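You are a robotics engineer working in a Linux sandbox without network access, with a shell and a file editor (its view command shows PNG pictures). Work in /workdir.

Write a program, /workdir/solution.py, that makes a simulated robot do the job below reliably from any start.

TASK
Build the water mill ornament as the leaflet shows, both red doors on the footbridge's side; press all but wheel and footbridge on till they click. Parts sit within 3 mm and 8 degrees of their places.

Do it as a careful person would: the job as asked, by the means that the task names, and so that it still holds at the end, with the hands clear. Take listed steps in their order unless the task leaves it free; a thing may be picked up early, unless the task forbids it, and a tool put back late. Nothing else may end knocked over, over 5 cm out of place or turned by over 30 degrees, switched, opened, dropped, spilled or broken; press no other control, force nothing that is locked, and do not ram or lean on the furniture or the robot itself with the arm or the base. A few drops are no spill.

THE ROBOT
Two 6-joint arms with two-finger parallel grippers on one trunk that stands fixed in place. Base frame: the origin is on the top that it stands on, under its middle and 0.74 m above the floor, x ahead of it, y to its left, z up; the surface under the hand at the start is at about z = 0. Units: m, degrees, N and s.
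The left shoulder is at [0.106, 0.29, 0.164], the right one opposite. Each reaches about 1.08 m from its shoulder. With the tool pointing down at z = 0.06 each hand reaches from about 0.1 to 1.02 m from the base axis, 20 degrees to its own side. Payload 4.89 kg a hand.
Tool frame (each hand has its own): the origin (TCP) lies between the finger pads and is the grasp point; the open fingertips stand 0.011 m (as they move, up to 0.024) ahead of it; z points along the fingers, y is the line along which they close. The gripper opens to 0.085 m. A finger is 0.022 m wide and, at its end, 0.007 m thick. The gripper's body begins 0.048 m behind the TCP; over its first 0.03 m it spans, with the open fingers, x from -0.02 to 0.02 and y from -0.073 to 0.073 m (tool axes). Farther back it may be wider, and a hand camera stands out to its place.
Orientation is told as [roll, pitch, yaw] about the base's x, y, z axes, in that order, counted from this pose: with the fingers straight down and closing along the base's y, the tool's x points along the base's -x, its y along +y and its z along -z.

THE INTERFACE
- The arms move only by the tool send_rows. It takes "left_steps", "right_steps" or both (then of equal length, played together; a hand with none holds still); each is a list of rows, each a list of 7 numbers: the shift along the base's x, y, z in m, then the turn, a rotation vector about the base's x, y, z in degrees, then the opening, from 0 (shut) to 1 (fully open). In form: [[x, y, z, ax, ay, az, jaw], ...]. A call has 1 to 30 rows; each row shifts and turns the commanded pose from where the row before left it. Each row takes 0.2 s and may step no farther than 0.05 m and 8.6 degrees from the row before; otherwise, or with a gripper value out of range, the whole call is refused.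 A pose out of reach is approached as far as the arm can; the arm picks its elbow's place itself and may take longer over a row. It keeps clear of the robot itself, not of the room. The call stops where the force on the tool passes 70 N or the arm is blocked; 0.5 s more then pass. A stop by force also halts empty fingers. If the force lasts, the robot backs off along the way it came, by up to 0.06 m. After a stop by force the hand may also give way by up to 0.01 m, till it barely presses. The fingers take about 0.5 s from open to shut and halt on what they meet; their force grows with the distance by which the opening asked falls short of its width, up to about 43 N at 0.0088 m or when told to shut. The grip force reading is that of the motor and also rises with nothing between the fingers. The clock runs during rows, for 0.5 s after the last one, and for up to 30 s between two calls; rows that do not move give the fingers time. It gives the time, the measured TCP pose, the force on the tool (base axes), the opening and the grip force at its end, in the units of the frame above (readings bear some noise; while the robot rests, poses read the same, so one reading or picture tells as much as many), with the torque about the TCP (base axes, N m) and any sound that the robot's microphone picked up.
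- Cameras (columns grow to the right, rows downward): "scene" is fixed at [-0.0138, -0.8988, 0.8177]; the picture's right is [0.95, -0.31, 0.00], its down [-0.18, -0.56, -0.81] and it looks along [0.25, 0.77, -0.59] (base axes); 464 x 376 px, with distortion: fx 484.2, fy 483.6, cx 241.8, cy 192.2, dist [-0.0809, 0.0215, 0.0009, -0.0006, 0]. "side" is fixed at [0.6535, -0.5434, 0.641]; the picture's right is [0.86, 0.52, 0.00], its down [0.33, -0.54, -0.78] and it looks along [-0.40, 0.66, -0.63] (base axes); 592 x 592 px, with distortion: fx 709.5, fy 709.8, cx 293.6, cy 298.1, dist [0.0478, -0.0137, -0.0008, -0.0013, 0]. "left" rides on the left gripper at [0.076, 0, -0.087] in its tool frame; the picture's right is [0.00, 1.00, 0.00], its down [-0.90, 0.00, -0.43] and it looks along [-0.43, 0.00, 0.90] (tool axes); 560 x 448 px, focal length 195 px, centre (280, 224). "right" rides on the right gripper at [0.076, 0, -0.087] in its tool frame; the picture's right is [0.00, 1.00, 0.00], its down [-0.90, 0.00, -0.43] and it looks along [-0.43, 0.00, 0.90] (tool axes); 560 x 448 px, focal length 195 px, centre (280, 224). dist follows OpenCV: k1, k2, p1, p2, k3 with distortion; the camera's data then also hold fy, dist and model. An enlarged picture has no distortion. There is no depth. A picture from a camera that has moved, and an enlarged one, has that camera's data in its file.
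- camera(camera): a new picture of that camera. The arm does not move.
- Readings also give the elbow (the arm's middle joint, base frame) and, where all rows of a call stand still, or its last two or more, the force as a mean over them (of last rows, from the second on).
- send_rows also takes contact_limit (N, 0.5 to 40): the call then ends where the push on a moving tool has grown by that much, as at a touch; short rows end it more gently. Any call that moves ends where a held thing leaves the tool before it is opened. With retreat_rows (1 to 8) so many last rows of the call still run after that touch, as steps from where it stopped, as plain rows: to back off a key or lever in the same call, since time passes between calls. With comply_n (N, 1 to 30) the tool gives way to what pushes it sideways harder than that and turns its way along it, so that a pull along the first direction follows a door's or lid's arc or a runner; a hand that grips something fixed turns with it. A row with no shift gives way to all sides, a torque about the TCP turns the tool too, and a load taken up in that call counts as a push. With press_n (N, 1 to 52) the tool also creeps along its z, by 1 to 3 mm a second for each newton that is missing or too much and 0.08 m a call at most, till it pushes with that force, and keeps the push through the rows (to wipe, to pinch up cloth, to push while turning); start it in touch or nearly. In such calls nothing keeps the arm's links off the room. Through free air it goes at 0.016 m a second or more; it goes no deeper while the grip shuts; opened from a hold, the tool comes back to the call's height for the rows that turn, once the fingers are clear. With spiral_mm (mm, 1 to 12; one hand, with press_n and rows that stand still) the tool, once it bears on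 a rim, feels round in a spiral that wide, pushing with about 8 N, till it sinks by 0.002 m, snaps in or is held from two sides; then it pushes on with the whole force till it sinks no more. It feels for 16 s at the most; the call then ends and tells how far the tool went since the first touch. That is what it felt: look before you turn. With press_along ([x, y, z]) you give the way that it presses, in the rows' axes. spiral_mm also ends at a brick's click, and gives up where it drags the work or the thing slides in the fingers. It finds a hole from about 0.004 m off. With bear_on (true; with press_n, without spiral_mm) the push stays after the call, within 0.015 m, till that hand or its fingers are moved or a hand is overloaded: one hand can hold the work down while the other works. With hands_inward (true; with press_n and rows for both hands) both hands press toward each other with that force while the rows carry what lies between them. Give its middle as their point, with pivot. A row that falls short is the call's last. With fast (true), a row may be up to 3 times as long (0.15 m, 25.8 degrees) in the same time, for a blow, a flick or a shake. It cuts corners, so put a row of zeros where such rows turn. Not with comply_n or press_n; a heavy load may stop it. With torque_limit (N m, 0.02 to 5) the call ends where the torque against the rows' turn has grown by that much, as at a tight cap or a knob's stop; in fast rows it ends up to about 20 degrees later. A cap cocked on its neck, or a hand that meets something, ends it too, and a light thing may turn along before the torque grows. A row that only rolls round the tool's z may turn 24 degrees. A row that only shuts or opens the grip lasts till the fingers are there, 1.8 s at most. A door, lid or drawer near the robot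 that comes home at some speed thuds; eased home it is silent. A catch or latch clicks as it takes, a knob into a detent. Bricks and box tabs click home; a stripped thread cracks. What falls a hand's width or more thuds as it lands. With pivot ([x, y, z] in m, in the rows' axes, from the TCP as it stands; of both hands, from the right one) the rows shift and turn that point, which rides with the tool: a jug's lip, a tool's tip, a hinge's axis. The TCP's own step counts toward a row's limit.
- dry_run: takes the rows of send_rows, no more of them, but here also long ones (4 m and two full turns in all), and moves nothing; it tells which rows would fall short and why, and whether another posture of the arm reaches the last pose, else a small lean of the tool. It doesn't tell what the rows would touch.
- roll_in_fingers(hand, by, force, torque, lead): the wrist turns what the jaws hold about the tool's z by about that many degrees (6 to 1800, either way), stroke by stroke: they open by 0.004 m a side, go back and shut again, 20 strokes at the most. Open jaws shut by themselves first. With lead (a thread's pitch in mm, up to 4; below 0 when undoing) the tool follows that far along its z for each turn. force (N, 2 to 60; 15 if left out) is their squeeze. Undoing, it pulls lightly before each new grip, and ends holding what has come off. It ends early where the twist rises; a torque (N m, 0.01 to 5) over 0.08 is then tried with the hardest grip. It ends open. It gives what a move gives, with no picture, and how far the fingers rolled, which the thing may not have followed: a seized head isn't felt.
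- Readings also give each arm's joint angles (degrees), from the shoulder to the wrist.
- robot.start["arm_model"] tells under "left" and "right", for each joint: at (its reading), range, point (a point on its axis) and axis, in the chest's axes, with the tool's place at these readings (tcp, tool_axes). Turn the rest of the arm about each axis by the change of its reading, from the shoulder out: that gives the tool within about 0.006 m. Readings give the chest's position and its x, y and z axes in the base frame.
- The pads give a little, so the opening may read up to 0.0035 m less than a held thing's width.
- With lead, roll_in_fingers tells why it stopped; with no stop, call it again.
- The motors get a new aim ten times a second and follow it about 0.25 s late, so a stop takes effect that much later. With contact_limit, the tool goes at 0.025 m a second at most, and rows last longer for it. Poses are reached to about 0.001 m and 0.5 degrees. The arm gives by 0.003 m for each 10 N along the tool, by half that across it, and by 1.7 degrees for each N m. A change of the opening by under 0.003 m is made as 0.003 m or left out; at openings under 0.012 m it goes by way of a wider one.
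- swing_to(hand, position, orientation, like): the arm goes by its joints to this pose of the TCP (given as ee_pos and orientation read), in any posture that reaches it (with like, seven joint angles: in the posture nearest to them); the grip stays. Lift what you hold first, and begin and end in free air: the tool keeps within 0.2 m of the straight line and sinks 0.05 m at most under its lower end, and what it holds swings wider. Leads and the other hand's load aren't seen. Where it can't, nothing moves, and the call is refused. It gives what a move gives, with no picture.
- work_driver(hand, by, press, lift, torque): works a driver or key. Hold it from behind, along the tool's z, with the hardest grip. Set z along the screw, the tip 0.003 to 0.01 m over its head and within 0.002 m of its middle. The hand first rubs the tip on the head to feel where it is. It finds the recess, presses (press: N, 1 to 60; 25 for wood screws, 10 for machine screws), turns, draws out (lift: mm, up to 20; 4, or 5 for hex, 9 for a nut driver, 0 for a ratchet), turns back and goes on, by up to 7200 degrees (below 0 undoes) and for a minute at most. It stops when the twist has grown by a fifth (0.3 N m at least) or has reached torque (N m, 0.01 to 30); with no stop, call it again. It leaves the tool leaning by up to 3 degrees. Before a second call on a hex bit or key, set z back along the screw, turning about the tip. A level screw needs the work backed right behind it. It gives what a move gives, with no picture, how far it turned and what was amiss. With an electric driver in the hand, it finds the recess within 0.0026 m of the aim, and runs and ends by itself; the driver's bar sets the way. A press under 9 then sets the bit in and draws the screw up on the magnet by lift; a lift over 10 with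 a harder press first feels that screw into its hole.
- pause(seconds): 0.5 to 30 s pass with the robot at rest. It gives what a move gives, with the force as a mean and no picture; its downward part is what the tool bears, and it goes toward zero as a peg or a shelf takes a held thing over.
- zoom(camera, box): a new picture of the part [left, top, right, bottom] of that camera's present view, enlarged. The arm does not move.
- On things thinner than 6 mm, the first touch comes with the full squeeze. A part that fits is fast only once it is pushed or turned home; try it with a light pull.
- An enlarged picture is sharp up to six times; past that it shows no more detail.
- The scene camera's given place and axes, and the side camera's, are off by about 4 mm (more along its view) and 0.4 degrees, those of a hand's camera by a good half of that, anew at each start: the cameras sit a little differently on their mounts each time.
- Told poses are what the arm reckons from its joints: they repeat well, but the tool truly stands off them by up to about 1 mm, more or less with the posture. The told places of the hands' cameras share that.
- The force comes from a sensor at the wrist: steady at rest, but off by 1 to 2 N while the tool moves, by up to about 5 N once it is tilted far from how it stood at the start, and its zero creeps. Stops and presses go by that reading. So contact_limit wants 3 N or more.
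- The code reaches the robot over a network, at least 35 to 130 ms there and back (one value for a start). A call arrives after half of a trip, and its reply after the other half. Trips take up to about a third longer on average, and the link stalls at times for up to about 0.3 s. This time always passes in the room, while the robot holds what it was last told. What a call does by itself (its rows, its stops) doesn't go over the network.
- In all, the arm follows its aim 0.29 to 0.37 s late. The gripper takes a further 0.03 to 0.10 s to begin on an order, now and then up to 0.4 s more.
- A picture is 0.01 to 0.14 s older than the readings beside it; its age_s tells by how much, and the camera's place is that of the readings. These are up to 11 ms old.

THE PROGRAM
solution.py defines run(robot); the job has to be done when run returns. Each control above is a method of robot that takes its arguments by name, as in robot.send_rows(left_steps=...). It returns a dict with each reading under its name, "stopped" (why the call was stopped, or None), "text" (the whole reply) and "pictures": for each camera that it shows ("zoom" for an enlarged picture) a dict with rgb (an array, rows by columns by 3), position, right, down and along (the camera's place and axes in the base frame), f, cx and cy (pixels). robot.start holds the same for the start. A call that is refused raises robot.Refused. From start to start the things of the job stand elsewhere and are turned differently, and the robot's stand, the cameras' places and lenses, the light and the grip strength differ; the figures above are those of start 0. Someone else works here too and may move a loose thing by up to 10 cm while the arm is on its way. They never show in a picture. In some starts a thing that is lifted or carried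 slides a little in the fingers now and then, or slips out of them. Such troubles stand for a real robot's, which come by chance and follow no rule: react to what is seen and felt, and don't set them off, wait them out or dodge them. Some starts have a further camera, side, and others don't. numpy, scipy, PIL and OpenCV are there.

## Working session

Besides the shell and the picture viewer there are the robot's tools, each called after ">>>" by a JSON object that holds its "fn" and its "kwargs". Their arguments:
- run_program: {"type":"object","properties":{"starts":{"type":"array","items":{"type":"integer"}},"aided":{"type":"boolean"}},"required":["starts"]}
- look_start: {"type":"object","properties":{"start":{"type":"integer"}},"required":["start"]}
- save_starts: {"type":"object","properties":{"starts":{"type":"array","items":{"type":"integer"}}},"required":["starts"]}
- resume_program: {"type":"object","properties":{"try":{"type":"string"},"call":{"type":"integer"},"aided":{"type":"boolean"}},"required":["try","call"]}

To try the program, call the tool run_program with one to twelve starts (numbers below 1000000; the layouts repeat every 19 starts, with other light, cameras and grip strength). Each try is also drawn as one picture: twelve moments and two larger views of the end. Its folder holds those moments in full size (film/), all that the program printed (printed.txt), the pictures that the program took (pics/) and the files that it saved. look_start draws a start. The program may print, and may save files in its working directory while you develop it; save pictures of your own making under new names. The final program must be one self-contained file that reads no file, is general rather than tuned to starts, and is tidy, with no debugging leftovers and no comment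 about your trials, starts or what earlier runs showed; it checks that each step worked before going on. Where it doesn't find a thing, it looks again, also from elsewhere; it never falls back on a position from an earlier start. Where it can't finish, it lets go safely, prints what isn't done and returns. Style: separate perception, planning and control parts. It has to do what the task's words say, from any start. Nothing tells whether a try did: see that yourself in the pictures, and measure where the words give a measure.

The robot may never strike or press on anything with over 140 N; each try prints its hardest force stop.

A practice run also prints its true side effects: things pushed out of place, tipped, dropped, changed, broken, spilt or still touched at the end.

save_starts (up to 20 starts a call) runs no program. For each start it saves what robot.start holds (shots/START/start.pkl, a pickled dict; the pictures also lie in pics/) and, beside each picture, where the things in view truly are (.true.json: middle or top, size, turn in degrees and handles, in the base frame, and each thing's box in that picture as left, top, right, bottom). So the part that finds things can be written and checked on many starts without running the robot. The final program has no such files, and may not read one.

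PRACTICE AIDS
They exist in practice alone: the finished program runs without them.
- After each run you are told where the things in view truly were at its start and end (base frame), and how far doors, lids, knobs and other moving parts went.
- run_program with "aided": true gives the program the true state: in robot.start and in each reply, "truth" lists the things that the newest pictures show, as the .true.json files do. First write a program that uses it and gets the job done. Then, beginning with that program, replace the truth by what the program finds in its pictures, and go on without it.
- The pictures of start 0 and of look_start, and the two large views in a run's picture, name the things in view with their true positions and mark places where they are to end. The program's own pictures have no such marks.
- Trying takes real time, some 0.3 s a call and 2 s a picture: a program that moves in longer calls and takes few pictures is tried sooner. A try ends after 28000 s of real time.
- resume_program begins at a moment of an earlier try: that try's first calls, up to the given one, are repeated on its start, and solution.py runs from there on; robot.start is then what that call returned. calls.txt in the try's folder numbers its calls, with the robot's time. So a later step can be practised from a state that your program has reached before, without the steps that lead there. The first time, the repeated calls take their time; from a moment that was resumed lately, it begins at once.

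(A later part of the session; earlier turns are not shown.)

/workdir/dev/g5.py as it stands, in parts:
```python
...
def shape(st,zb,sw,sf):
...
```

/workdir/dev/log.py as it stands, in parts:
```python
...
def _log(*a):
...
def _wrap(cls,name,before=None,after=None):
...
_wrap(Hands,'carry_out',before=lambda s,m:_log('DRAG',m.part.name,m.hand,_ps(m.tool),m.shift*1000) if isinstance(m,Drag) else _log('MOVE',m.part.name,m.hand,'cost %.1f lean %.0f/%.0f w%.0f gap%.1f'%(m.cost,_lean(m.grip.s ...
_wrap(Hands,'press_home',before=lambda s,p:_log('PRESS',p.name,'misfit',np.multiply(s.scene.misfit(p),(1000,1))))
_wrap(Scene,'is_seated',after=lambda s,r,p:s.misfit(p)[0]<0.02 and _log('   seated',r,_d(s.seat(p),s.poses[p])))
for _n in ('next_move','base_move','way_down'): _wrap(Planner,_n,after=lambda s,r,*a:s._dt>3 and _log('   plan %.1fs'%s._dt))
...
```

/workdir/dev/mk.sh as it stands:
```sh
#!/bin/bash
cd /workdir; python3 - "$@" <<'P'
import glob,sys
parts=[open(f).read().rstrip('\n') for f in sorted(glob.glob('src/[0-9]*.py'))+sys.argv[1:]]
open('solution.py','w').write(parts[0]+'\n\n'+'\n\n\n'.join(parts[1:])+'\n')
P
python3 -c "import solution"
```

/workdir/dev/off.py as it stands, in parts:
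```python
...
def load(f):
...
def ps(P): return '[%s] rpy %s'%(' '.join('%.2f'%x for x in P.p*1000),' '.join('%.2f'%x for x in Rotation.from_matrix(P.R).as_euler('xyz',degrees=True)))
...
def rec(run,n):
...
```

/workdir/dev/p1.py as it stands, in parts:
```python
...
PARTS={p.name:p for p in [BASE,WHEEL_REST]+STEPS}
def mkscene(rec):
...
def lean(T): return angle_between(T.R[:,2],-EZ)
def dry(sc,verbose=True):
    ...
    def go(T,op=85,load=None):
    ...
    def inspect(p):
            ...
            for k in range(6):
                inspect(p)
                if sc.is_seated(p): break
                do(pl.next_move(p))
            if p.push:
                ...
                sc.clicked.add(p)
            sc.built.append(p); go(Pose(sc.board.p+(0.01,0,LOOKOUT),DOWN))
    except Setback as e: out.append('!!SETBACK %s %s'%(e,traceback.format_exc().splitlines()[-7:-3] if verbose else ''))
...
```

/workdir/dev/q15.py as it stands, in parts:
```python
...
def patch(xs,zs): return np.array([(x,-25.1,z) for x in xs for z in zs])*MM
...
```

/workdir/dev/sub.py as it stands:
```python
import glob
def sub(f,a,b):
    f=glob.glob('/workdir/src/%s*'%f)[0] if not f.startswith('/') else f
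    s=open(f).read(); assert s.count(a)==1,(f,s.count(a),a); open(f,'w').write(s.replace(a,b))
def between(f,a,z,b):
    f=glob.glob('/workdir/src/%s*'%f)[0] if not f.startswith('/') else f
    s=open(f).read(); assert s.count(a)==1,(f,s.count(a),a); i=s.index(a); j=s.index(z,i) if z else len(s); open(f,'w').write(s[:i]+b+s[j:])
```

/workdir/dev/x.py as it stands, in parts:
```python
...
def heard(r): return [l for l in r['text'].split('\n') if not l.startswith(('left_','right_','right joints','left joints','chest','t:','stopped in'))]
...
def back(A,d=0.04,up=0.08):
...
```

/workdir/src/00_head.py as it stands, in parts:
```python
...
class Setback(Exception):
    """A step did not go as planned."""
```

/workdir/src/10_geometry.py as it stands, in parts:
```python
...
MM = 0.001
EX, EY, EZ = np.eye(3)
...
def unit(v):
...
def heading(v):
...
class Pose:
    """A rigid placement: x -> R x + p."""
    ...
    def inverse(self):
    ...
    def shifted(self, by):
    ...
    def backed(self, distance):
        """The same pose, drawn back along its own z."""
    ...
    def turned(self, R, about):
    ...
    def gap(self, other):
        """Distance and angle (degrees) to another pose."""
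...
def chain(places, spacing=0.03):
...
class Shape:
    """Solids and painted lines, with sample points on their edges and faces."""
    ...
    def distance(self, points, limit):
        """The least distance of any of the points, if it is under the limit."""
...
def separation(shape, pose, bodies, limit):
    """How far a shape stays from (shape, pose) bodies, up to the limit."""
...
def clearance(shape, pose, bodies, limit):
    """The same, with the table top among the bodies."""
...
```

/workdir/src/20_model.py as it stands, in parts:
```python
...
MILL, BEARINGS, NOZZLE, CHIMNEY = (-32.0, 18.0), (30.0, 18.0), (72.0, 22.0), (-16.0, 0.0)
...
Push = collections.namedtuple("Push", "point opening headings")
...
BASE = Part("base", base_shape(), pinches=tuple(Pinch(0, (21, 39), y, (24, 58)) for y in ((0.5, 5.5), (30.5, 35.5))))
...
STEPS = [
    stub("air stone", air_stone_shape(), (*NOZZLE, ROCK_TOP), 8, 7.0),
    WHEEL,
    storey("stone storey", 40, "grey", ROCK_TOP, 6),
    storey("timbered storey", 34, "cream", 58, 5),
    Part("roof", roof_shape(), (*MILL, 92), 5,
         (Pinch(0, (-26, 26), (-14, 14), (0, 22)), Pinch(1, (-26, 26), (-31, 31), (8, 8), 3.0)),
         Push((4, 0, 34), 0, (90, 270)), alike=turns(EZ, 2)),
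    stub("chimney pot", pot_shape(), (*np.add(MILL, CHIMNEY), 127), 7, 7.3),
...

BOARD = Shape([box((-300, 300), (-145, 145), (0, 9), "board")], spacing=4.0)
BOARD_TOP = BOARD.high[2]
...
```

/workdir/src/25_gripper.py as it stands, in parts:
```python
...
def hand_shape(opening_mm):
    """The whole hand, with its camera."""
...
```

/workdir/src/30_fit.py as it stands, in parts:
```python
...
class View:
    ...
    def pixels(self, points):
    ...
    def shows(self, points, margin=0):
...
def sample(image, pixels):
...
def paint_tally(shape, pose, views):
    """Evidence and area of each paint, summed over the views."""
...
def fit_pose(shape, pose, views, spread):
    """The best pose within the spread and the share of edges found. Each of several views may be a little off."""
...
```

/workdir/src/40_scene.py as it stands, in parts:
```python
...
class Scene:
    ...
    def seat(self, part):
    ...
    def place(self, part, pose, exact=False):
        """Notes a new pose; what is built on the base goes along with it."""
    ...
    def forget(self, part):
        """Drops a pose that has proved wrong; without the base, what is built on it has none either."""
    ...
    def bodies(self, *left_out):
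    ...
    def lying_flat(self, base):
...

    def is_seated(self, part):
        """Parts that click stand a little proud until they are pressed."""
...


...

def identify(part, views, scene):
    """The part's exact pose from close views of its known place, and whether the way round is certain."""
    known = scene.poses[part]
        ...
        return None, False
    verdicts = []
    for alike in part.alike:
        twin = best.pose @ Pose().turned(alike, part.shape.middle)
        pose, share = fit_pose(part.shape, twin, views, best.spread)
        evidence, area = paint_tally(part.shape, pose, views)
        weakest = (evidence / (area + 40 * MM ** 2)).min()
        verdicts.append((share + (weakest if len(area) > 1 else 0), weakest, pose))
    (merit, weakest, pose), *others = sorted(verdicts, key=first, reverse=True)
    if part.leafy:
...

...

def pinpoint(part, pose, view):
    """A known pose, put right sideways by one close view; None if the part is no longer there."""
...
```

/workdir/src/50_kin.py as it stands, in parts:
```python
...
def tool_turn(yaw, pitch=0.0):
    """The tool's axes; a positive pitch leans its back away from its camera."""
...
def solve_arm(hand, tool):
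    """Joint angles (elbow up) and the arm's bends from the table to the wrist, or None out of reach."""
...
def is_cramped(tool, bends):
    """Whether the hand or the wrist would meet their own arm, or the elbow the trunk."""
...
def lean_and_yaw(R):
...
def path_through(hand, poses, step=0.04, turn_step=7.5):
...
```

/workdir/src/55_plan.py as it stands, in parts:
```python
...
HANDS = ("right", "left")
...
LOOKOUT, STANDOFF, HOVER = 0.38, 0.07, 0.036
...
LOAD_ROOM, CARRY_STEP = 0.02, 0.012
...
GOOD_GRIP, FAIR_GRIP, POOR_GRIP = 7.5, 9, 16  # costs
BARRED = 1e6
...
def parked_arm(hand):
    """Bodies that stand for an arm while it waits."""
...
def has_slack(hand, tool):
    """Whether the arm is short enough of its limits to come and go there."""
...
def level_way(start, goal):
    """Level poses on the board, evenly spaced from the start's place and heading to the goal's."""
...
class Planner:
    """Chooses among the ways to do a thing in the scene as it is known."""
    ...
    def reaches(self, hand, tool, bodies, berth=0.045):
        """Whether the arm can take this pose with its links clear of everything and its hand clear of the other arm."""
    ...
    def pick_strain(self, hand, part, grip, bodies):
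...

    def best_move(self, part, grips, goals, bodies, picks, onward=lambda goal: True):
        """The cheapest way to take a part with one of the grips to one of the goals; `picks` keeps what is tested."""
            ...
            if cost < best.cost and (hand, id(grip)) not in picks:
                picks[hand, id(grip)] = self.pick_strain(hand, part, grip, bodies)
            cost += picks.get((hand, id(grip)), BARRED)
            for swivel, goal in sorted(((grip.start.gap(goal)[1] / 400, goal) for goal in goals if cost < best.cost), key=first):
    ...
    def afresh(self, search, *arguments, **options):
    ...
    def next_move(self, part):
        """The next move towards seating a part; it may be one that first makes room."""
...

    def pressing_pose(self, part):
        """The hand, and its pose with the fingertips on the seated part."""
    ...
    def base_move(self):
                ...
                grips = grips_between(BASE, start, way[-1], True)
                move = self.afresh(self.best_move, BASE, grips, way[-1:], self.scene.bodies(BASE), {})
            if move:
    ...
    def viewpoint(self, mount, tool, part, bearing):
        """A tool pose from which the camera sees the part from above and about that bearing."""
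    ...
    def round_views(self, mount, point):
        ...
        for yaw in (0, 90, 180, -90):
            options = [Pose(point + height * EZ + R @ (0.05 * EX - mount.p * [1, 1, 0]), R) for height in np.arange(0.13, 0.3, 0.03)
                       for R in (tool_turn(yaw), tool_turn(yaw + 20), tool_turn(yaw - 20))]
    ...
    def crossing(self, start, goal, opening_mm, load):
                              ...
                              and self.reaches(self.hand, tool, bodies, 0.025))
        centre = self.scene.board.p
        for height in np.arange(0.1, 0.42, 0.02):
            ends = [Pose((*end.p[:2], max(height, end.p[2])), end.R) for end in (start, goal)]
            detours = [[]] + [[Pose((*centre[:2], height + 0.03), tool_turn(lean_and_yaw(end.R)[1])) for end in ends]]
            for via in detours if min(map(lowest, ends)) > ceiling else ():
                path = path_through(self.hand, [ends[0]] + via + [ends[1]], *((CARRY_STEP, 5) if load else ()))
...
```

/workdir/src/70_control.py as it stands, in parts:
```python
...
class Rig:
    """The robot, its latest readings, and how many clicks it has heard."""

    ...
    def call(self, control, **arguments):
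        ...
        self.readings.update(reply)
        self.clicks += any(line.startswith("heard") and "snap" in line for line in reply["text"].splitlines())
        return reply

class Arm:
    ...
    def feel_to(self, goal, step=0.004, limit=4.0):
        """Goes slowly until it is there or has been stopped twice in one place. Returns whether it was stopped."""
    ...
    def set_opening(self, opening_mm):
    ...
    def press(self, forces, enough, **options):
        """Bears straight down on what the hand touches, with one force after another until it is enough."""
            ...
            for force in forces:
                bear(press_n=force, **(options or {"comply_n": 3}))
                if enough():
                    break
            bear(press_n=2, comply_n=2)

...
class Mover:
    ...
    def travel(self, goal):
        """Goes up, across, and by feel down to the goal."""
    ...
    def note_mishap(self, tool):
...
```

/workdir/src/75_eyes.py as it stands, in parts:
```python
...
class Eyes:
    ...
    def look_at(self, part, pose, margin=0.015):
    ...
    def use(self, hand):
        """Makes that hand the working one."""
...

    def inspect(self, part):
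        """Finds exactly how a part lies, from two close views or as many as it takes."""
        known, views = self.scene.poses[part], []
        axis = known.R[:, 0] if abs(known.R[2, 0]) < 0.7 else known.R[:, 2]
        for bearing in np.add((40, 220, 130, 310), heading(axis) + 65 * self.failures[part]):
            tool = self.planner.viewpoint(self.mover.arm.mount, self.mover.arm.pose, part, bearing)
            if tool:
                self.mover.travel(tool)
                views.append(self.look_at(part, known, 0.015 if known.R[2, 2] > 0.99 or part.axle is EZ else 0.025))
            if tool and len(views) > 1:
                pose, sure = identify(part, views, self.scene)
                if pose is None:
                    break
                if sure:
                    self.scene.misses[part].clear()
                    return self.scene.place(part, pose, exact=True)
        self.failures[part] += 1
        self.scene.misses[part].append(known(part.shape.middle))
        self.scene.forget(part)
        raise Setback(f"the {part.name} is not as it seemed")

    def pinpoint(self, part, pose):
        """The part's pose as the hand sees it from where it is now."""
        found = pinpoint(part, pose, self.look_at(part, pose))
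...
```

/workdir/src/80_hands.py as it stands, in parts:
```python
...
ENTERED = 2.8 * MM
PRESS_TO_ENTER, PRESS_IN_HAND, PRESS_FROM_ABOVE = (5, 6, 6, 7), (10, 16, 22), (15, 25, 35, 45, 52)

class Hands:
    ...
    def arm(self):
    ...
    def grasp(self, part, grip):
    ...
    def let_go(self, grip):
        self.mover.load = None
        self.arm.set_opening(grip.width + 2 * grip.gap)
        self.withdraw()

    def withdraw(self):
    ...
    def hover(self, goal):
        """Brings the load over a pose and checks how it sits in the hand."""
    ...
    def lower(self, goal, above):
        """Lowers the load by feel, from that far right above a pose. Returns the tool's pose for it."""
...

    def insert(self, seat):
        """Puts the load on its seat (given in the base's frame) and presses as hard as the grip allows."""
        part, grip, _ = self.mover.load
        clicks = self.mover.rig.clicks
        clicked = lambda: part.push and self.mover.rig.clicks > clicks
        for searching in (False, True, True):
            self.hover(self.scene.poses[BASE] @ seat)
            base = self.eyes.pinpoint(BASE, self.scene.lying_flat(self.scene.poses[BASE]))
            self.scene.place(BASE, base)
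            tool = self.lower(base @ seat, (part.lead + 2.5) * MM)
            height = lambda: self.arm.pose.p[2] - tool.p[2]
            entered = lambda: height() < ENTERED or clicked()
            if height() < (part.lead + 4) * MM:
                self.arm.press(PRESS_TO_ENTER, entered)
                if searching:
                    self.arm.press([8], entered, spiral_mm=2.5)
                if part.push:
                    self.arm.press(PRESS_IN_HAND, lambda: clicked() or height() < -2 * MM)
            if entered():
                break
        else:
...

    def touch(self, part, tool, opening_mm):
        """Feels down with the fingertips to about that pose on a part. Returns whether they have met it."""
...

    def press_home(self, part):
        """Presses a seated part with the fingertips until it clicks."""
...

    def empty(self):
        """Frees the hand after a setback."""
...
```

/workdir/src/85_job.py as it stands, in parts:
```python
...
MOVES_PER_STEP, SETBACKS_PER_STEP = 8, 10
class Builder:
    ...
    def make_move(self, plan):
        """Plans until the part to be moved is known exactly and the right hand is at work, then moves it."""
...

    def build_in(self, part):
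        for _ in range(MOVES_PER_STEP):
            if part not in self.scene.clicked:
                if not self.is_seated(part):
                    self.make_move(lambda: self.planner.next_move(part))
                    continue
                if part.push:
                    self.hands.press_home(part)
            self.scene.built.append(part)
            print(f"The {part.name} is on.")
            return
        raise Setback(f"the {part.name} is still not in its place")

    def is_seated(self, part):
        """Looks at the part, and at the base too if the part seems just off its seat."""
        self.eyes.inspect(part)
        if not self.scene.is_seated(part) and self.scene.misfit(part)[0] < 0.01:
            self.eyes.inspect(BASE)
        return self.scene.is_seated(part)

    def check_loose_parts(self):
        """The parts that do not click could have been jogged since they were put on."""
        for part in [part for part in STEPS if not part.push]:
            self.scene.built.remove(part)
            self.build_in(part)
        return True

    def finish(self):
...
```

```bash
cd /workdir && grep -h -B3 -A3 "press (5" runs/02[2-6]*/log.txt | grep "feel True\|press (\|place_in\|heard" | cut -c1-130 | head -120; grep -c "spiral" runs/02[2-6]*/log.txt
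```

```text
363/711    feel True off [ 0.04 -0.01  9.3 ] F [-0.3 -0.9  0.6] 0.001
368/718    press (5, 6, 6, 7)  n4 d[-0.2 0.1 -0.1|0.0 0.0 0.0] F [ 0.3 -0.7  3.3]
370/721    ! ['heard: snap, pop']
371/723    press (10, 16, 22)  n2 d[-0.2 -0.6 -6.5|0.2 -0.1 -0.1] F [ 0.2 -3.6  0.4]
540/1082    feel True off [ 0.31 -0.24  9.68] F [ 0.3 -0.5  0.5] 0.001
545/1090    press (5, 6, 6, 7)  n4 d[-0.1 0.0 -0.1|-0.1 -0.0 -0.5] F [ 0.1 -1.3  2.5]
548/1094    ! ['heard: snap']
549/1096    press (10, 16, 22)  n3 d[-0.2 -0.6 -8.7|0.6 -0.2 0.3] F [2.7 1.7 1.9]
147/309    feel True off [0.28 0.41 6.04] F [-0.9  0.1  1.1] 0.001
152/316    press (5, 6, 6, 7)  n4 d[0.4 0.3 0.0|-0.0 -0.0 -0.1] F [-0.5  0.2  1. ]
157/323 #22 place_in_hand wheel d[0.1 -0.4 -3.1|2.2 0.6 0.2] sh0.48 ag0.52 T-err[ 0.4 -0.1  0.2] tilt0 yaw-89.0 0.1s
397/785    feel True off [0.08 0.27 9.41] F [-1.   0.4  1.5] 0.001
400/789    press (5, 6, 6, 7)  n2 d[0.0 0.2 -4.8|0.0 0.0 0.0] F [-0.9  1.6  2.1]
401/791    ! ['heard: snap']
402/792    press (10, 16, 22)  n1 d[-0.3 -0.1 -1.2|0.1 -0.1 -0.0] F [-1.3  0.4  3.4]
494/1024    feel True off [0.22 0.5  9.09] F [-0.5 -0.4 -1.1] 0.001
495/1025    ! ['heard: snap']
496/1027    press (5, 6, 6, 7)  n1 d[-0.2 0.2 -5.7|0.1 0.1 -0.6] F [-0.5  0.6  2.5]
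598/1249    feel True off [ 0.45  0.1  11.32] F [-0.5  0.3 -0.1] 0.001
603/1257    press (5, 6, 6, 7)  n4 d[0.1 0.0 -0.1|0.0 0.0 0.0] F [-0.5  0.4  0. ]
607/1264    press (10, 16, 22)  n3 d[-0.3 -0.3 -6.8|-0.1 0.0 0.0] F [-0.4  0.7  2.6]
637/1335    feel True off [-0.77  0.08 10.33] F [-0.2 -0.4 -0.3] 0.001
642/1343    press (5, 6, 6, 7)  n4 d[0.1 0.0 -0.2|0.0 0.0 0.0] F [-0.4 -0.5 -0.5]
645/1347    ! ['heard: snap']
646/1349    press (10, 16, 22)  n3 d[0.1 -0.5 -8.1|0.1 -0.0 0.2] F [2.  1.1 1.3]
702/1476    feel True off [ 0.39  0.3  11.47] F [-0.5  0.   0.1] 0.001
707/1484    press (5, 6, 6, 7)  n4 d[0.1 0.2 -0.2|-0.3 0.1 0.3] F [-1.5 -0.5  3.2]
711/1490    press (10, 16, 22)  n3 d[-0.7 -0.2 -6.7|0.2 -0.2 0.0] F [-0.7 -0.1  3.1]
352/701    feel True off [0.06 0.27 9.7 ] F [0.  0.4 0.2] 0.001
357/708    press (5, 6, 6, 7)  n4 d[0.2 0.0 -0.1|0.0 0.0 0.0] F [0.  0.7 2.8]
360/712    ! ['heard: snap']
361/714    press (10, 16, 22)  n3 d[-0.7 0.7 -6.5|-0.0 -0.4 -0.0] F [ 2.7 -0.5  0.3]
741/1571    feel True off [ 0.08 -0.04 11.88] F [ 1.1  0.5 -0.9] 0.001
746/1578    press (5, 6, 6, 7)  n4 d[0.1 -0.1 -0.1|-0.1 -0.1 0.0] F [1.  0.7 1.7]
750/1584    press (10, 16, 22)  n3 d[-0.3 -1.4 -2.4|-0.0 -0.2 -0.0] F [3.  0.5 2.9]
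754/1587 #113 place_in_hand red plant d[-0.3 1.9 -4.0|3.9 -0.1 0.2] sh0.18 ag0.61 T-err[ 0.1  6.3 -4. ] tilt15 yaw-104.0 0.1s
789/1651    feel True off [-0.51  0.66 11.  ] F [ 1.2  0.  -0.8] 0.001
794/1658    press (5, 6, 6, 7)  n4 d[0.1 -0.2 0.0|0.0 -0.1 0.0] F [0.4 1.1 4.1]
798/1664    press (10, 16, 22)  n3 d[1.0 -0.4 -7.6|0.7 0.6 0.0] F [3.7 0.7 3. ]
827/1715    feel True off [ 0.93 -0.08 10.42] F [ 1.  -0.2 -0.3] 0.001
832/1723    press (5, 6, 6, 7)  n4 d[0.1 -0.1 0.0|0.0 -0.1 0.0] F [0.4 0.6 1.7]
836/1728    press (10, 16, 22)  n3 d[-0.6 -0.8 -1.2|0.0 -0.3 0.1] F [ 2.1 -0.5  3.2]
840/1732 #123 place_in_hand red plant d[-0.3 2.4 -3.5|4.5 0.4 -0.5] sh0.26 ag0.68 T-err[-0.6  4.3 -4.8] tilt9 yaw-99.0 0.1s
846/1741    feel True off [-0.31  0.18  5.98] F [ 1.8 -0.1 -1.1] 0.001
851/1748    press (5, 6, 6, 7)  n4 d[0.1 -0.3 0.0|0.3 -0.2 -0.0] F [0.6 0.2 3.5]
880/1806    feel True off [ 0.3  -0.24 10.6 ] F [ 1.1 -0.1 -0.8] 0.001
885/1813    press (5, 6, 6, 7)  n4 d[0.1 -0.2 0.0|0.0 0.0 0.0] F [0.5 0.3 1.7]
889/1819    press (10, 16, 22)  n3 d[-0.3 -0.7 -4.9|0.2 -0.1 0.0] F [1.9 3.7 1.5]
940/1916    feel True off [0.28 0.8  5.94] F [-0.3  1.1  0.3] 0.001
942/1918    press (5, 6, 6, 7)  n1 d[0.1 0.3 -3.3|-0.0 -0.1 0.0] F [-0.6  1.2  2.8]
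351/686    feel True off [0.29 0.08 9.9 ] F [ 0.4 -0.1  0. ] 0.001
356/694    press (5, 6, 6, 7)  n4 d[0.0 0.0 -0.1|0.0 0.0 0.0] F [0.3 0.  0.5]
359/698    ! ['heard: snap']
360/700    press (10, 16, 22)  n3 d[-0.4 0.4 -7.1|-0.2 -0.6 0.0] F [ 2.3 -0.2  3.4]
462/902    feel True off [-0.1   0.65 11.91] F [-1.  -0.9  1.5] 0.001
467/909    press (5, 6, 6, 7)  n4 d[-0.3 -0.8 -2.4|0.0 0.0 0.0] F [-0.3 -0.1  1.2]
471/915    press (10, 16, 22)  n3 d[-0.7 -0.5 -5.2|0.0 0.0 0.0] F [-1.   0.3  1.4]
552/1099    feel True off [-0.16  0.29 11.85] F [-1.6 -0.8  1.6] 0.001
557/1106    press (5, 6, 6, 7)  n4 d[0.1 0.1 0.0|0.0 0.0 0.0] F [-1.9 -0.7  1.4]
561/1112    press (10, 16, 22)  n3 d[-0.5 -0.5 0.0|0.0 0.0 0.0] F [-0.8 -0.7  1.7]
565/1116 #81 place_in_hand red plant d[0.0 0.0 0.0|0.0 0.0 0.0] sh0.16 ag0.60 T-err[ 0.1  0.1 -0.5] tilt0 yaw83.0 0.1s
573/1126    feel True off [-0.63  0.11 11.86] F [-1.5 -0.1  1.3] 0.001
578/1133    press (5, 6, 6, 7)  n4 d[0.1 0.1 0.0|0.0 0.0 0.0] F [-1.6 -0.5  1.4]
584/1146    press (10, 16, 22)  n3 d[-0.1 0.3 -0.1|0.0 0.0 0.0] F [-0.6 -0.6  1.2]
428/896    feel True off [-0.07  0.03  6.02] F [-0.1 -0.2  1.7] 0.001
432/902    press (5, 6, 6, 7)  n3 d[0.2 0.0 -0.1|0.0 0.0 0.0] F [0.  0.1 3. ]
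433/903    ! ['heard: snap']
434/905    press (10, 16, 22)  n1 d[0.4 -0.2 -1.0|-0.0 -0.0 0.5] F [0.5 0.  2.8]
106/220    feel True off [ 0.18  0.02 10.1 ] F [-0.2 -0.3 -0.3] 0.001
109/225    press (5, 6, 6, 7)  n2 d[0.2 -0.1 -6.0|0.0 0.0 0.0] F [ 0.3 -0.2  2.6]
112/229    ! ['heard: snap']
113/231    press (10, 16, 22)  n3 d[-0.4 -0.2 -1.0|0.2 0.1 0.0] F [0.  3.2 1.9]
runs/022_start1/log.txt:0
runs/022_start18/log.txt:0
runs/022_start2/log.txt:0
runs/022_start56/log.txt:0
runs/022_start6/log.txt:0
runs/025_start1/log.txt:0
runs/025_start12/log.txt:0
runs/025_start18/log.txt:0
runs/025_start56/log.txt:1
runs/025_start6/log.txt:1
runs/026_start100/log.txt:0
runs/026_start102/log.txt:0
runs/026_start105/log.txt:0
runs/026_start107/log.txt:0
runs/026_start109/log.txt:0
runs/026_start110/log.txt:0
```

```bash
cd /workdir/dev && cat > e.py <<'E'
from sub import *
# --- doors judged by contrast
sub('40','''    verdicts = []
    for alike in part.alike:
        twin = best.pose @ Pose().turned(alike, part.shape.middle)
        pose, share = fit_pose(part.shape, twin, views, best.spread)
        evidence, area = paint_tally(part.shape, pose, views)
        weakest = (evidence / (area + 40 * MM ** 2)).min()
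        verdicts.append((share + (weakest if len(area) > 1 else 0), weakest, pose))
''','''    verdicts = []
    for alike in part.alike:
        twin = best.pose @ Pose().turned(alike, part.shape.middle)
        pose, share = fit_pose(part.shape, twin, views, best.spread)
        weakest = weakest_paint(part, pose, views)
        verdicts.append((share + (weakest if len(part.shape.paints) > 1 else 0), weakest, pose))
''')
sub('40','''def identify(part, views, scene):
''','''def door_evidence(pose, views):
    """From 1 where a storey's front is redder in the middle than to the sides, whatever the light, to -1 where it is not."""
    front = lambda xs: pose(np.array(list(itertools.product(xs, [-25.2], range(3, 22, 3)))) * MM)
    door, wall = front((-5, -2.5, 0, 2.5, 5)), front((-21, -17, -13, 13, 17, 21))
    evidence, weight = 0.0, 0.1
    for view in views:
        facing = unit(door.mean(0) - view.camera.p) @ pose.R[:, 1]
        patches = [patch[view.shows(patch)] for patch in (door, wall)]
        if facing > 0.08 and min(map(len, patches)) > 12:
            middle, sides = (np.median(sample(view.hues, view.pixels(patch)[None])[..., 0]) for patch in patches)
            evidence, weight = evidence + facing * np.clip((middle - sides) / 0.15 - 1, -1, 1), weight + facing
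    return evidence / weight


def weakest_paint(part, pose, views):
    """How well the least convincing of a part's paints shows, from -1 to 1."""
    evidence, area = paint_tally(part.shape, pose, views)
    return min(door_evidence(pose, views) if paint == "door" else shown
               for paint, shown in zip(part.shape.paints, evidence / (area + 40 * MM ** 2)))


def identify(part, views, scene):
''')
between('75','    def inspect(self, part):','    def pinpoint(','''    def inspect(self, part):
        """Finds exactly how a part lies, from two close views or as many as it takes."""
        known, views, pose, sure = self.scene.poses[part], [], None, False
        axis = known.R[:, 0] if abs(known.R[2, 0]) < 0.7 else known.R[:, 2]
        for bearing in np.add((40, 220, 130, 310), heading(axis) + 65 * self.failures[part]):
            tool = self.planner.viewpoint(self.mover.arm.mount, self.mover.arm.pose, part, bearing)
            if tool:
                self.mover.travel(tool)
                views.append(self.look_at(part, known, 0.015 if known.R[2, 2] > 0.99 or part.axle is EZ else 0.025))
            if tool and len(views) > 1:
                pose, sure = identify(part, views, self.scene)
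                if sure or pose is None:
                    break
        if pose and (sure or self.failures[part] > 1):
            self.scene.misses[part].clear()
            return self.scene.place(part, pose, exact=True)
        self.failures[part] += 1
        if pose is None:
            self.scene.misses[part].append(known(part.shape.middle))
            self.scene.forget(part)
        raise Setback(f"the {part.name} is not as it seemed")

''')
# --- clicks
sub('70','''    """The robot, its latest readings, and how many clicks it has heard."""''','''    """The robot, its latest readings, and how many joints it has heard snap home and not pop open again."""''')
sub('70','''        self.clicks += any(line.startswith("heard") and "snap" in line for line in reply["text"].splitlines())
''','''        sounds = " ".join(line for line in reply["text"].splitlines() if line.startswith("heard"))
        self.clicks += sounds.count("snap") - sounds.count("pop")
''')
sub('70','''{"comply_n": 3}''','''{"comply_n": 1}''')
sub('70','''bear(press_n=2, comply_n=2)''','''bear(press_n=2, comply_n=1)''')
sub('80','''PRESS_TO_ENTER, PRESS_IN_HAND, PRESS_FROM_ABOVE = (5, 6, 6, 7), (10, 16, 22), (15, 25, 35, 45, 52)''',
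'''PRESS_TO_ENTER, PRESS_TO_CLICK = (5, 6, 6, 7, 7, 9, 12, 16), (8, 12, 16, 21, 27, 35, 45, 52)  # N''')
sub('80','''        self.mover.load = None
        self.arm.set_opening(grip.width + 2 * grip.gap)
        self.withdraw()
''','''        """Eases the grip off by stages, so that the part gets no jolt, and draws back."""
        self.mover.load = None
        for slack in (-5.6, -2.5, 0.6, 2 * grip.gap):
            self.arm.set_opening(grip.width + slack)
        self.withdraw()
''')
between('80','    def insert(self, seat):','    def touch(','''    def insert(self, seat):
        """Puts the load on its seat (given in the base's frame) with as little force as it takes."""
        part, grip, _ = self.mover.load
        for searching in (False, True, True):
            self.hover(self.scene.poses[BASE] @ seat)
            base = self.eyes.pinpoint(BASE, self.scene.lying_flat(self.scene.poses[BASE]))
            self.scene.place(BASE, base)
            tool = self.lower(base @ seat, (part.lead + 2.5) * MM)
            entered = lambda: self.arm.pose.p[2] < tool.p[2] + ENTERED
            if self.arm.pose.p[2] < tool.p[2] + (part.lead + 4) * MM:
                self.arm.press(PRESS_TO_ENTER, entered)
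                if searching:
                    self.arm.press([8], entered, spiral_mm=2.5)
            if entered():
                self.scene.place(part, base @ seat)
                return self.let_go(grip)
        self.mover.note_mishap(tool)
        raise Setback(f"the {part.name} does not go onto its seat")

''')
between('80','    def press_home(self, part):','    def empty(','''    def press_home(self, part, clicks):
        """Presses a seated part with the fingertips until so many joints hold."""
        self.eyes.use(self.planner.pressing_pose(part)[0])
        tool = self.planner.pressing_pose(part)[1]
        if self.touch(part, tool, part.push.opening):
            met = self.arm.pose
            self.arm.press(PRESS_TO_CLICK, lambda: self.mover.rig.clicks >= clicks or self.arm.pose.gap(met)[0] > 7 * MM)
        self.withdraw()

    def reseat(self, part):
        """Lifts a seated part a little and sets it back; a joint under it that has popped open can then click again."""
        self.eyes.use(self.planner.hold_on(part).hand)
        grip = self.planner.hold_on(part).grip
        self.grasp(part, grip)
        self.scene.place(part, grip.start)
        self.lift_and_shift([self.arm.pose], limit=4)

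    def slide_base(self, goal):
        held = self.mover.load.held
        way = [pose @ held.inverse() for pose in level_way(self.arm.pose @ held, goal)]
        self.lift_and_shift(way, limit=12)
        if self.arm.pose.gap(way[-1].backed(STANDOFF))[0] > 0.01:
            self.mover.note_mishap(way[0])

    def lift_and_shift(self, way, limit):
        """Takes the load, barely lifted, along these tool poses as far as it goes freely, and leaves it there."""
        grip = self.mover.load.grip
        try:
            self.arm.feel_to(way[0].shifted(4 * MM * EZ), step=0.001, limit=limit)
            for tool in way[1:]:
                if self.arm.feel_to(tool.shifted(4 * MM * EZ), limit=limit):
                    break
        finally:
            self.arm.feel_to(Pose((*self.arm.pose.p[:2], way[-1].p[2] - 2 * MM), self.arm.pose.R), step=0.001, limit=limit)
            self.let_go(grip)

''')
sub('55','''    def best_move(self, part, grips, goals, bodies, picks, onward=lambda goal: True):''','''    def best_move(self, part, grips, goals, bodies, picks, onward=lambda goal: True, via=()):''')
sub('55','''                picks[hand, id(grip)] = self.pick_strain(hand, part, grip, bodies)
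''','''                passes = all(has_slack(hand, pose @ grip.tool) for pose in via)
                picks[hand, id(grip)] = self.pick_strain(hand, part, grip, bodies) if passes else BARRED
''')
sub('55','''self.scene.bodies(BASE), {})''','''self.scene.bodies(BASE), {}, via=way)''')
sub('55','''    def pressing_pose(self, part):''','''    def hold_on(self, part):
        """A move that takes a seated part and leaves it where it is."""
        move = self.afresh(self.route, part, self.scene.seat(part), self.scene.bodies(part), 0, POOR_GRIP)
        if move is None:
            raise Setback(f"no way to take hold of the {part.name}")
        return move

    def pressing_pose(self, part):''')
sub('20','''Push((4, 0, 34), 0, (90, 270))''','''Push((5, 0, 34), 0, (90, 270, 0, 180))''')
between('85','    def build_in(self, part):','    def is_seated(','''    def build_in(self, part):
        for _ in range(MOVES_PER_STEP):
            if part not in self.scene.clicked:
                if not self.is_seated(part):
                    self.make_move(lambda: self.planner.next_move(part))
                    continue
                if part.push:
                    self.click_in(part)
            self.scene.built.append(part)
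            print(f"The {part.name} is on.")
            return
        raise Setback(f"the {part.name} is still not in its place")

    def click_in(self, part):
        """Presses until the part has clicked, and so has any joint of the mill that popped open meanwhile."""
        holding = self.scene.clicked | {part}
        suspects = list(dict.fromkeys([part] + [storey for storey in MILL_PARTS if storey in holding][-1:]))
        for lift_first, suspect in itertools.product((False, True), suspects):
            if self.mover.rig.clicks < len(holding):
                if lift_first:
                    self.hands.reseat(suspect)
                self.hands.press_home(suspect, len(holding))
        if self.mover.rig.clicks < len(holding):
            raise Setback(f"the {part.name} did not click")
        self.scene.clicked.add(part)

''')
sub('20','''BOARD = Shape(''','''MILL_PARTS = [part for part in STEPS if part.seat[:2] == MILL]

BOARD = Shape(''')
sub('/workdir/dev/log.py',"before=lambda s,p:_log('PRESS',p.name,","before=lambda s,p,c:_log('PRESS',p.name,c,s.mover.rig.clicks,")
sub('/workdir/dev/log.py',"_wrap(Scene,'is_seated'","_wrap(Hands,'reseat',before=lambda s,p:_log('RESEAT',p.name))\n_wrap(Scene,'is_seated'")
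E
python3 e.py && cat > q16.py <<'E'
from off import *
for run,ns in (('026_start105',(32,33,40,46,58,78,90,103)),):
  for n in ns:
    name,(part,views,scene),res,truth=rec(run,n)
    r=identify(part,views,scene); print(n,len(views),r[0] and ps(r[0]),r[1],r[0] and ['%.2f'%door_evidence(r[0]@Pose().turned(a,part.shape.middle),views) for a in part.alike])
E
OMP_NUM_THREADS=1 timeout 500 python3 q16.py
```

```text
32 2 [349.08 279.44 9.00] rpy -0.03 0.00 156.03 True ['0.59', '-0.49', '-0.72', '-0.67']
33 3 [349.03 279.57 8.98] rpy -0.03 -0.03 156.08 True ['0.59', '-0.78', '-0.82', '-0.68']
40 2 [349.29 279.90 8.98] rpy -0.04 0.01 155.97 False ['0.00', '-0.79', '0.00', '-0.81']
46 2 None False None
58 2 [348.99 279.63 8.32] rpy 0.26 0.19 156.23 False ['0.00', '-0.78', '-0.64', '-0.74']
78 2 [349.18 279.62 8.18] rpy 0.16 0.44 156.08 True ['0.74', '0.00', '-0.79', '-0.64']
90 2 [349.17 279.80 8.80] rpy 0.13 0.20 156.13 True ['0.73', '-0.71', '-0.68', '-0.73']
103 2 [349.00 279.89 9.00] rpy -0.02 0.03 156.10 True ['0.58', '-0.49', '-0.77', '0.00']
```

```bash
cd /workdir/dev && cat > e.py <<'E'
from sub import *
between('80','    def slide_base(self, goal):','    def empty(','''    def slide_base(self, goal):
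        held = self.mover.load.held
        self.lift_and_shift([pose @ held.inverse() for pose in level_way(self.arm.pose @ held, goal)], limit=12)

    def lift_and_shift(self, way, limit):
        """Takes the load, barely lifted, along these tool poses as far as it goes freely, and leaves it there."""
        grip, arrived = self.mover.load.grip, False
        try:
            self.arm.feel_to(way[0].shifted(4 * MM * EZ), step=0.001, limit=limit)
            arrived = not any(self.arm.feel_to(tool.shifted(4 * MM * EZ), limit=limit) for tool in way[1:])
        finally:
            if not arrived:
                self.mover.note_mishap(way[0])
            self.arm.feel_to(Pose((*self.arm.pose.p[:2], way[-1].p[2] - 2 * MM), self.arm.pose.R), step=0.001, limit=limit)
            self.let_go(grip)

''')
sub('80','''self.arm.pose.gap(met)[0] > 7 * MM)
        self.withdraw()
''','''self.arm.pose.gap(met)[0] > 7 * MM)
        self.withdraw()
        if self.mover.rig.clicks < clicks:
            self.mover.note_mishap(tool)
''')
sub('p1.py'.join(['/workdir/dev/','']),"""            sc.built.append(p); go(""","""            if p.name=='chimney pot':
                for q in (PARTS['roof'],p):
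                    try: m=pl.hold_on(q); h,T=pl.pressing_pose(q); out.append('hold:%s %s %.1f w%d press %.0f'%(q.name[:3],m.hand[0],m.cost,m.grip.width,lean(T)))
                    except Setback as e: out.append('!!%s'%e)
            sc.built.append(p); go(""")
E
python3 e.py && (OMP_NUM_THREADS=1 timeout 550 python3 p1.py 19 20 22 23 24 25 26 > a.out 2>&1 & OMP_NUM_THREADS=1 timeout 550 python3 p1.py 27 28 29 31 33 34 > b.out 2>&1; wait; cat a.out b.out | cut -c1-600)
```

```text
19 bas(1.3 0/0) d10/60 <left> air(12.8 38/52) air(1.6 0/0) whe(1.1 1/0) sto(1.4 0/0) tim(1.3 0/0) roo(1.2 0/0) chi(6.5 43/45) chi(1.6 0/0) hold:roo l 1.5 w52 press 7 hold:chi l 1.6 w14 press 0 foo(1.6 0/0) <right> gre(12.4 38/60) gre(4.1 15/15) press:r7 red(7.9 45/52) red(4.0 15/15) 37s
20 bas(1.6 8/7) d78/60 air(1.1 0/0) air(7.2 30/60) air(1.6 0/0) whe(2.8 15/15) sto(1.3 0/0) tim(1.2 0/0) roo(1.4 0/0) chi(4.3 2/2) chi(6.5 43/45) chi(1.6 0/0) hold:roo r 1.5 w52 press 7 hold:chi r 1.6 w14 press 0 foo(1.6 0/0) gre(7.8 45/52) gre(4.2 15/15) press:r7 red(7.8 45/52) red(4.0 15/15) press:r7 40s
22 bas(1.3 0/0) d22/70 air(1.1 0/0) air(9.0 38/52) air(1.6 0/0) whe(1.2 1/0) sto(1.9 7/7) tim(1.3 0/0) roo(1.4 0/0) <left> chi(11.0 35/52) chi(1.6 0/0) hold:roo l 1.5 w52 press 7 hold:chi l 1.6 w14 press 0 foo(3.4 15/15) gre(1.3 0/0) gre(8.4 53/45) gre(6.2 0/0) press:l7 <right> red(12.4 53/45) red(4.1 15/15) 63s
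23 bas(1.3 0/0) d0/70 air(1.1 0/0) air(7.1 30/60) air(1.6 0/0) whe(1.1 1/0) sto(1.6 7/7) tim(1.4 0/0) roo(1.7 0/0) chi(1.1 2/2) chi(6.9 28/60) chi(1.6 0/0) hold:roo r 1.5 w52 press 7 hold:chi r 1.6 w14 press 0 foo(1.5 0/0) gre(8.4 53/45) gre(4.1 15/15) press:r7 <left> red(12.4 53/45) red(4.0 15/15) 41s
24 bas(1.3 0/0) d0/70 air(1.5 8/8) air(7.2 30/60) air(1.6 0/0) whe(1.1 1/0) sto(1.2 0/0) tim(1.4 0/0) roo(1.4 0/0) chi(1.2 2/2) chi(7.1 35/52) chi(1.6 0/0) hold:roo r 1.5 w52 press 7 hold:chi r 1.6 w14 press 0 foo(1.6 0/0) gre(1.3 0/0) gre(7.8 45/52) gre(4.2 15/15) press:r7 red(7.8 45/52) red(4.1 15/15) 52s
[394.91 276.64 83.55] rpy -180.00 -15.00 170.19 [281.87 34.68 117.55] rpy 180.00 -15.00 -89.49 [array([ 50.,  47.,  62., 101.,  77.,  59.]), array([ 53.,  15., 106., 109.,  99., -36.])]
25 bas(1.2 7/0) d50/7 air(7.0 30/60) air(1.6 0/0) whe(1.1 0/0) sto(3.6 15/15) !!SETBACK no clear path ['    if m.part is not BASE: go(U.shifted(HOVER*EZ),round(g.width),Load(m.part,g,g.tool.inverse()))', '                           ~~^^^^^^^^^^^^^^^^^^^^^^^^^^^^^^^^^^^^^^^^^^^^^^^^^^^^^^^^^^^^^^^^^^^^', '  File "/workdir/dev/p1.py", line 18, in go', '    try: path=pl.crossing(cur[0],T,op,load)'] 15s
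26 bas(1.3 0/0) d22/70 air(7.1 45/45) air(1.6 0/0) whe(1.2 0/0) sto(1.3 0/0) tim(1.4 0/0) roo(1.5 0/0) chi(3.8 2/2) chi(6.9 28/60) chi(1.6 0/0) hold:roo r 1.5 w52 press 7 hold:chi r 1.6 w14 press 0 foo(1.7 0/0) gre(1.2 0/0) gre(8.4 38/60) gre(4.1 15/15) press:r7 red(8.4 38/60) red(4.0 15/15) 41s
27 air(1.6 7/7) air(8.0 38/52) air(1.6 0/0) whe(1.1 1/0) <left> sto(5.3 0/0) tim(1.7 0/0) roo(1.2 0/0) chi(6.9 28/60) chi(1.6 0/0) hold:roo l 1.5 w52 press 7 hold:chi l 1.6 w14 press 0 foo(1.7 0/0) <right> gre(11.8 45/52) gre(5.4 7/8) press:r7 red(7.9 45/52) red(4.0 15/15) 48s
28 bas(1.2 0/0) d0/20 air(9.0 38/52) air(1.6 0/0) whe(1.1 1/0) sto(1.3 0/0) tim(1.4 0/0) roo(1.4 0/0) chi(6.9 28/60) chi(1.6 0/0) hold:roo r 1.5 w52 press 7 hold:chi r 1.6 w14 press 0 foo(1.7 0/0) gre(1.2 0/0) gre(8.4 53/45) gre(4.2 15/15) press:r7 red(8.4 53/45) red(4.1 15/15) 40s
29 !!cal3 bas(1.4 2/7) d54/6 air(1.1 0/0) air(7.1 30/60) air(1.6 0/0) whe(1.1 2/0) sto(3.8 15/15) tim(1.4 0/0) roo(1.6 0/0) chi(6.5 43/45) chi(1.6 0/0) hold:roo r 1.5 w52 press 7 hold:chi r 1.6 w14 press 0 foo(1.7 0/0) gre(1.2 0/0) gre(7.8 45/52) gre(4.2 15/15) press:r7 red(8.0 45/52) red(4.1 15/15) 49s
31 air(7.2 30/60) air(1.6 0/0) whe(1.1 1/0) !!view <left> sto(6.2 15/15) sto(4.2 7/8) tim(1.4 0/0) roo(1.5 0/0) chi(1.1 2/2) <right> chi(11.0 28/60) chi(1.6 0/0) hold:roo r 1.5 w52 press 7 hold:chi r 1.6 w14 press 0 foo(1.9 0/0) gre(1.3 0/0) gre(7.8 45/52) gre(5.4 7/8) press:r7 red(1.3 0/0) red(7.9 45/52) red(4.1 15/15) 106s
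33 air(1.5 0/0) air(9.4 38/52) air(1.6 0/0) whe(1.4 8/8) sto(1.4 0/0) tim(1.6 0/0) roo(1.2 0/0) chi(3.8 2/2) chi(6.9 28/60) chi(1.6 0/0) hold:roo r 1.5 w52 press 7 hold:chi r 1.6 w14 press 0 foo(1.7 0/0) gre(1.4 0/0) gre(8.4 53/45) gre(5.4 7/8) press:r7 red(1.3 0/0) red(8.4 53/45) red(4.2 15/15) 46s
34 bas(1.2 0/0) d40/40 air(7.2 30/60) air(1.6 0/0) whe(1.2 2/0) sto(2.0 0/0) tim(2.0 7/8) roo(1.4 0/0) chi(5.5 8/8) chi(6.7 43/45) chi(1.6 0/0) hold:roo r 1.5 w52 press 7 hold:chi r 1.6 w14 press 0 foo(1.6 0/0) gre(1.3 0/0) <left> gre(12.4 38/60) gre(5.8 22/23) press:l7 red(7.9 45/52) red(4.0 15/15) 45s
```

```bash
cd /workdir/dev && cat > p4.py <<'E'
from p1 import *
import p1
scs=pickle.load(open('scenes.pkl','rb'))
orig=Planner.crossing
def dbg(self,start,goal,opening_mm,load):
    try: return orig(self,start,goal,opening_mm,load)
    except Setback:
        bodies=self.scene.bodies(load and load.part)
        print('hand',self.hand,'board',ps(self.scene.board))
        for h in np.arange(0.1,0.42,0.04):
            ends=[Pose((*e.p[:2],max(h,e.p[2])),e.R) for e in (start,goal)]
            centre=self.scene.board.p
            for via in [[]]+[[Pose((*centre[:2], h + 0.03), tool_turn(lean_and_yaw(end.R)[1])) for end in ends]]:
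                path=path_through(self.hand,[ends[0]]+via+[ends[1]],CARRY_STEP,5)
                if not path: print('%.2f'%h,len(via),'nopath',[solve_arm(self.hand,x) and solve_arm(self.hand,x)[0].round() for x in ends]); continue
                print('%.2f'%h,len(via),''.join('h' if clearance(hand_shape(opening_mm),t,bodies,.008)<.008 else 'l' if clearance(load.part.shape,t@load.held,bodies,.02)<.02 else 'r' if not self.reaches(self.hand,t,bodies,.025) else '.' for t in path))
        raise
Planner.crossing=dbg
print(dry(mkscene(scs['25'])))
E
OMP_NUM_THREADS=1 timeout 550 python3 p4.py | cut -c1-220
```

```text
hand right board [368.78 -0.27 0.34] rpy -0.00 -0.03 -89.98
0.10 0 rr.rrr..lllllllllllll...ll
0.10 2 rr.r..llllllllllllll...........................lllllll
0.14 0 r.rrr...................ll
0.14 2 r.rr.............................................llllll
0.18 0 .rrr......................
0.18 2 .rr....................................................
0.22 0 .rrr......................
0.22 2 .rr....................................................
0.26 0 .rr.......................
0.26 2 .rr....................................................
0.30 0 rrrrrrrrrr................
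0.30 2 rrrrrr.................................................
0.34 0 rrrrrrrrrr................
0.34 2 rrrrrrr................................................
0.38 0 nopath [None, array([ 53.,   8.,  75.,  71.,  99., -36.])]
0.38 2 nopath [None, array([ 53.,   8.,  75.,  71.,  99., -36.])]
[394.91 276.64 83.55] rpy -180.00 -15.00 170.19 [281.87 34.68 117.55] rpy 180.00 -15.00 -89.49 [array([ 50.,  47.,  62., 101.,  77.,  59.]), array([ 53.,  15., 106., 109.,  99., -36.])]
bas(1.2 7/0) d50/7 air(7.0 30/60) air(1.6 0/0) whe(1.1 0/0) sto(3.6 15/15) !!SETBACK no clear path ['    try: path=pl.crossing(cur[0],T,op,load)', '              ~~~~~~~~~~~^^^^^^^^^^^^^^^^^^', '  File "/workdir/dev/p4.p
```

```bash
cd /workdir/dev && cat > e.py <<'E'
from sub import *
sub('55','''        centre = self.scene.board.p
        for height in''','''        for height in''')
sub('55','''            detours = [[]] + [[Pose((*centre[:2], height + 0.03), tool_turn(lean_and_yaw(end.R)[1])) for end in ends]]
''','''            middle = (*self.scene.board.p[:2], height + 0.03)
            detours = [[], [Pose(middle, tool_turn(lean_and_yaw(end.R)[1])) for end in ends], [Pose(middle, end.R) for end in ends]]
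''')
E
python3 e.py; OMP_NUM_THREADS=1 timeout 550 python3 p1.py 25 | cut -c1-600; cd ..; bash dev/mk.sh dev/log.py; rm -f log.txt; cp -r src old/src_040; cat runs/022_start2/calls.txt | sed -n 355,375p | cut -c1-150
```

```text
[394.91 276.64 83.55] rpy -180.00 -15.00 170.19 [281.87 34.68 117.55] rpy 180.00 -15.00 -89.49 [array([ 50.,  47.,  62., 101.,  77.,  59.]), array([ 53.,  15., 106., 109.,  99., -36.])]
25 bas(1.2 7/0) d50/7 air(7.0 30/60) air(1.6 0/0) whe(1.1 0/0) sto(3.6 15/15) !!SETBACK no clear path ['    if m.part is not BASE: go(U.shifted(HOVER*EZ),round(g.width),Load(m.part,g,g.tool.inverse()))', '                           ~~^^^^^^^^^^^^^^^^^^^^^^^^^^^^^^^^^^^^^^^^^^^^^^^^^^^^^^^^^^^^^^^^^^^^', '  File "/workdir/dev/p1.py", line 18, in go', '    try: path=pl.crossing(cur[0],T,op,load)'] 22s
355 702.3 s send_rows
356 702.3 s camera
357 702.4 s zoom
358 702.7 s zoom
359 704.1 s send_rows
360 706.4 s send_rows
361 707.5 s send_rows
362 709.6 s send_rows
363 710.8 s send_rows
364 712.3 s send_rows
365 713.8 s send_rows
366 715.3 s send_rows
367 716.8 s send_rows
368 718.3 s send_rows
369 719.8 s send_rows
370 721.3 s send_rows
371 722.8 s send_rows
372 724.4 s send_rows
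373 728.9 s send_rows
374 732.6 s send_rows
375 732.7 s zoom
```

```bash
cd /workdir/dev && cat > p4.py <<'E'
from p1 import *
import p1
scs=pickle.load(open('scenes.pkl','rb'))
orig=Planner.crossing
def why(self,hand,tool,bodies):
    arm = solve_arm(hand, tool)
    if arm is None: return 'N'
    if is_cramped(tool, arm[1]): return 'c'
    idle, limbs = parked_arm(HANDS[hand == HANDS[0]]), chain(arm[1][4:])
    return ' '.join('%.0f'%(1000*x) for x in (min(shape.distance(pose.inverse()(limbs), .1) for shape,pose in bodies),*[shape.distance(pose.inverse()(limbs), .1) for shape,pose in idle],separation(hand_shape(85), tool, idle, .1)))
def dbg(self,start,goal,opening_mm,load):
    try: return orig(self,start,goal,opening_mm,load)
    except Setback:
        bodies=self.scene.bodies(load and load.part)
        for h in (0.18,0.24):
            ends=[Pose((*e.p[:2],max(h,e.p[2])),e.R) for e in (start,goal)]
            centre=self.scene.board.p
            for via in [[]]+[[Pose((*centre[:2], h + 0.03), end.R) for end in ends]]:
                path=path_through(self.hand,[ends[0]]+via+[ends[1]],CARRY_STEP,5)
                print('%.2f'%h,len(via),[why(self,self.hand,t,bodies) for t in path[:9]])
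        raise
Planner.crossing=dbg
print(dry(mkscene(scs['25'])))
E
OMP_NUM_THREADS=1 timeout 550 python3 p4.py | cut -c1-260
```

```text
0.18 0 ['100 100 100 100', 'c', 'c', 'c', '100 100 100 100', '100 100 100 100', '100 100 100 100', '100 100 100 100', '100 100 100 100']
0.18 2 ['100 100 100 100', 'c', '100 100 100 100', '100 100 100 100', '100 100 100 100', '100 100 100 100', '100 100 100 100', '100 100 100 100', '100 100 100 100']
0.24 0 ['100 100 100 100', 'c', 'c', '100 100 100 100', '100 100 99 100', '100 100 100 100', '100 100 100 100', '100 100 100 100', '100 100 100 100']
0.24 2 ['100 100 100 100', 'c', 'c', '100 100 100 100', '100 100 100 100', '100 100 100 100', '100 100 100 100', '100 100 100 100', '100 100 100 100']
[394.91 276.64 83.55] rpy -180.00 -15.00 170.19 [281.87 34.68 117.55] rpy 180.00 -15.00 -89.49 [array([ 50.,  47.,  62., 101.,  77.,  59.]), array([ 53.,  15., 106., 109.,  99., -36.])]
bas(1.2 7/0) d50/7 air(7.0 30/60) air(1.6 0/0) whe(1.1 0/0) sto(3.6 15/15) !!SETBACK no clear path ['    try: path=pl.crossing(cur[0],T,op,load)', '              ~~~~~~~~~~~^^^^^^^^^^^^^^^^^^', '  File "/workdir/dev/p4.py", line 12, in dbg', '    try: return o
```

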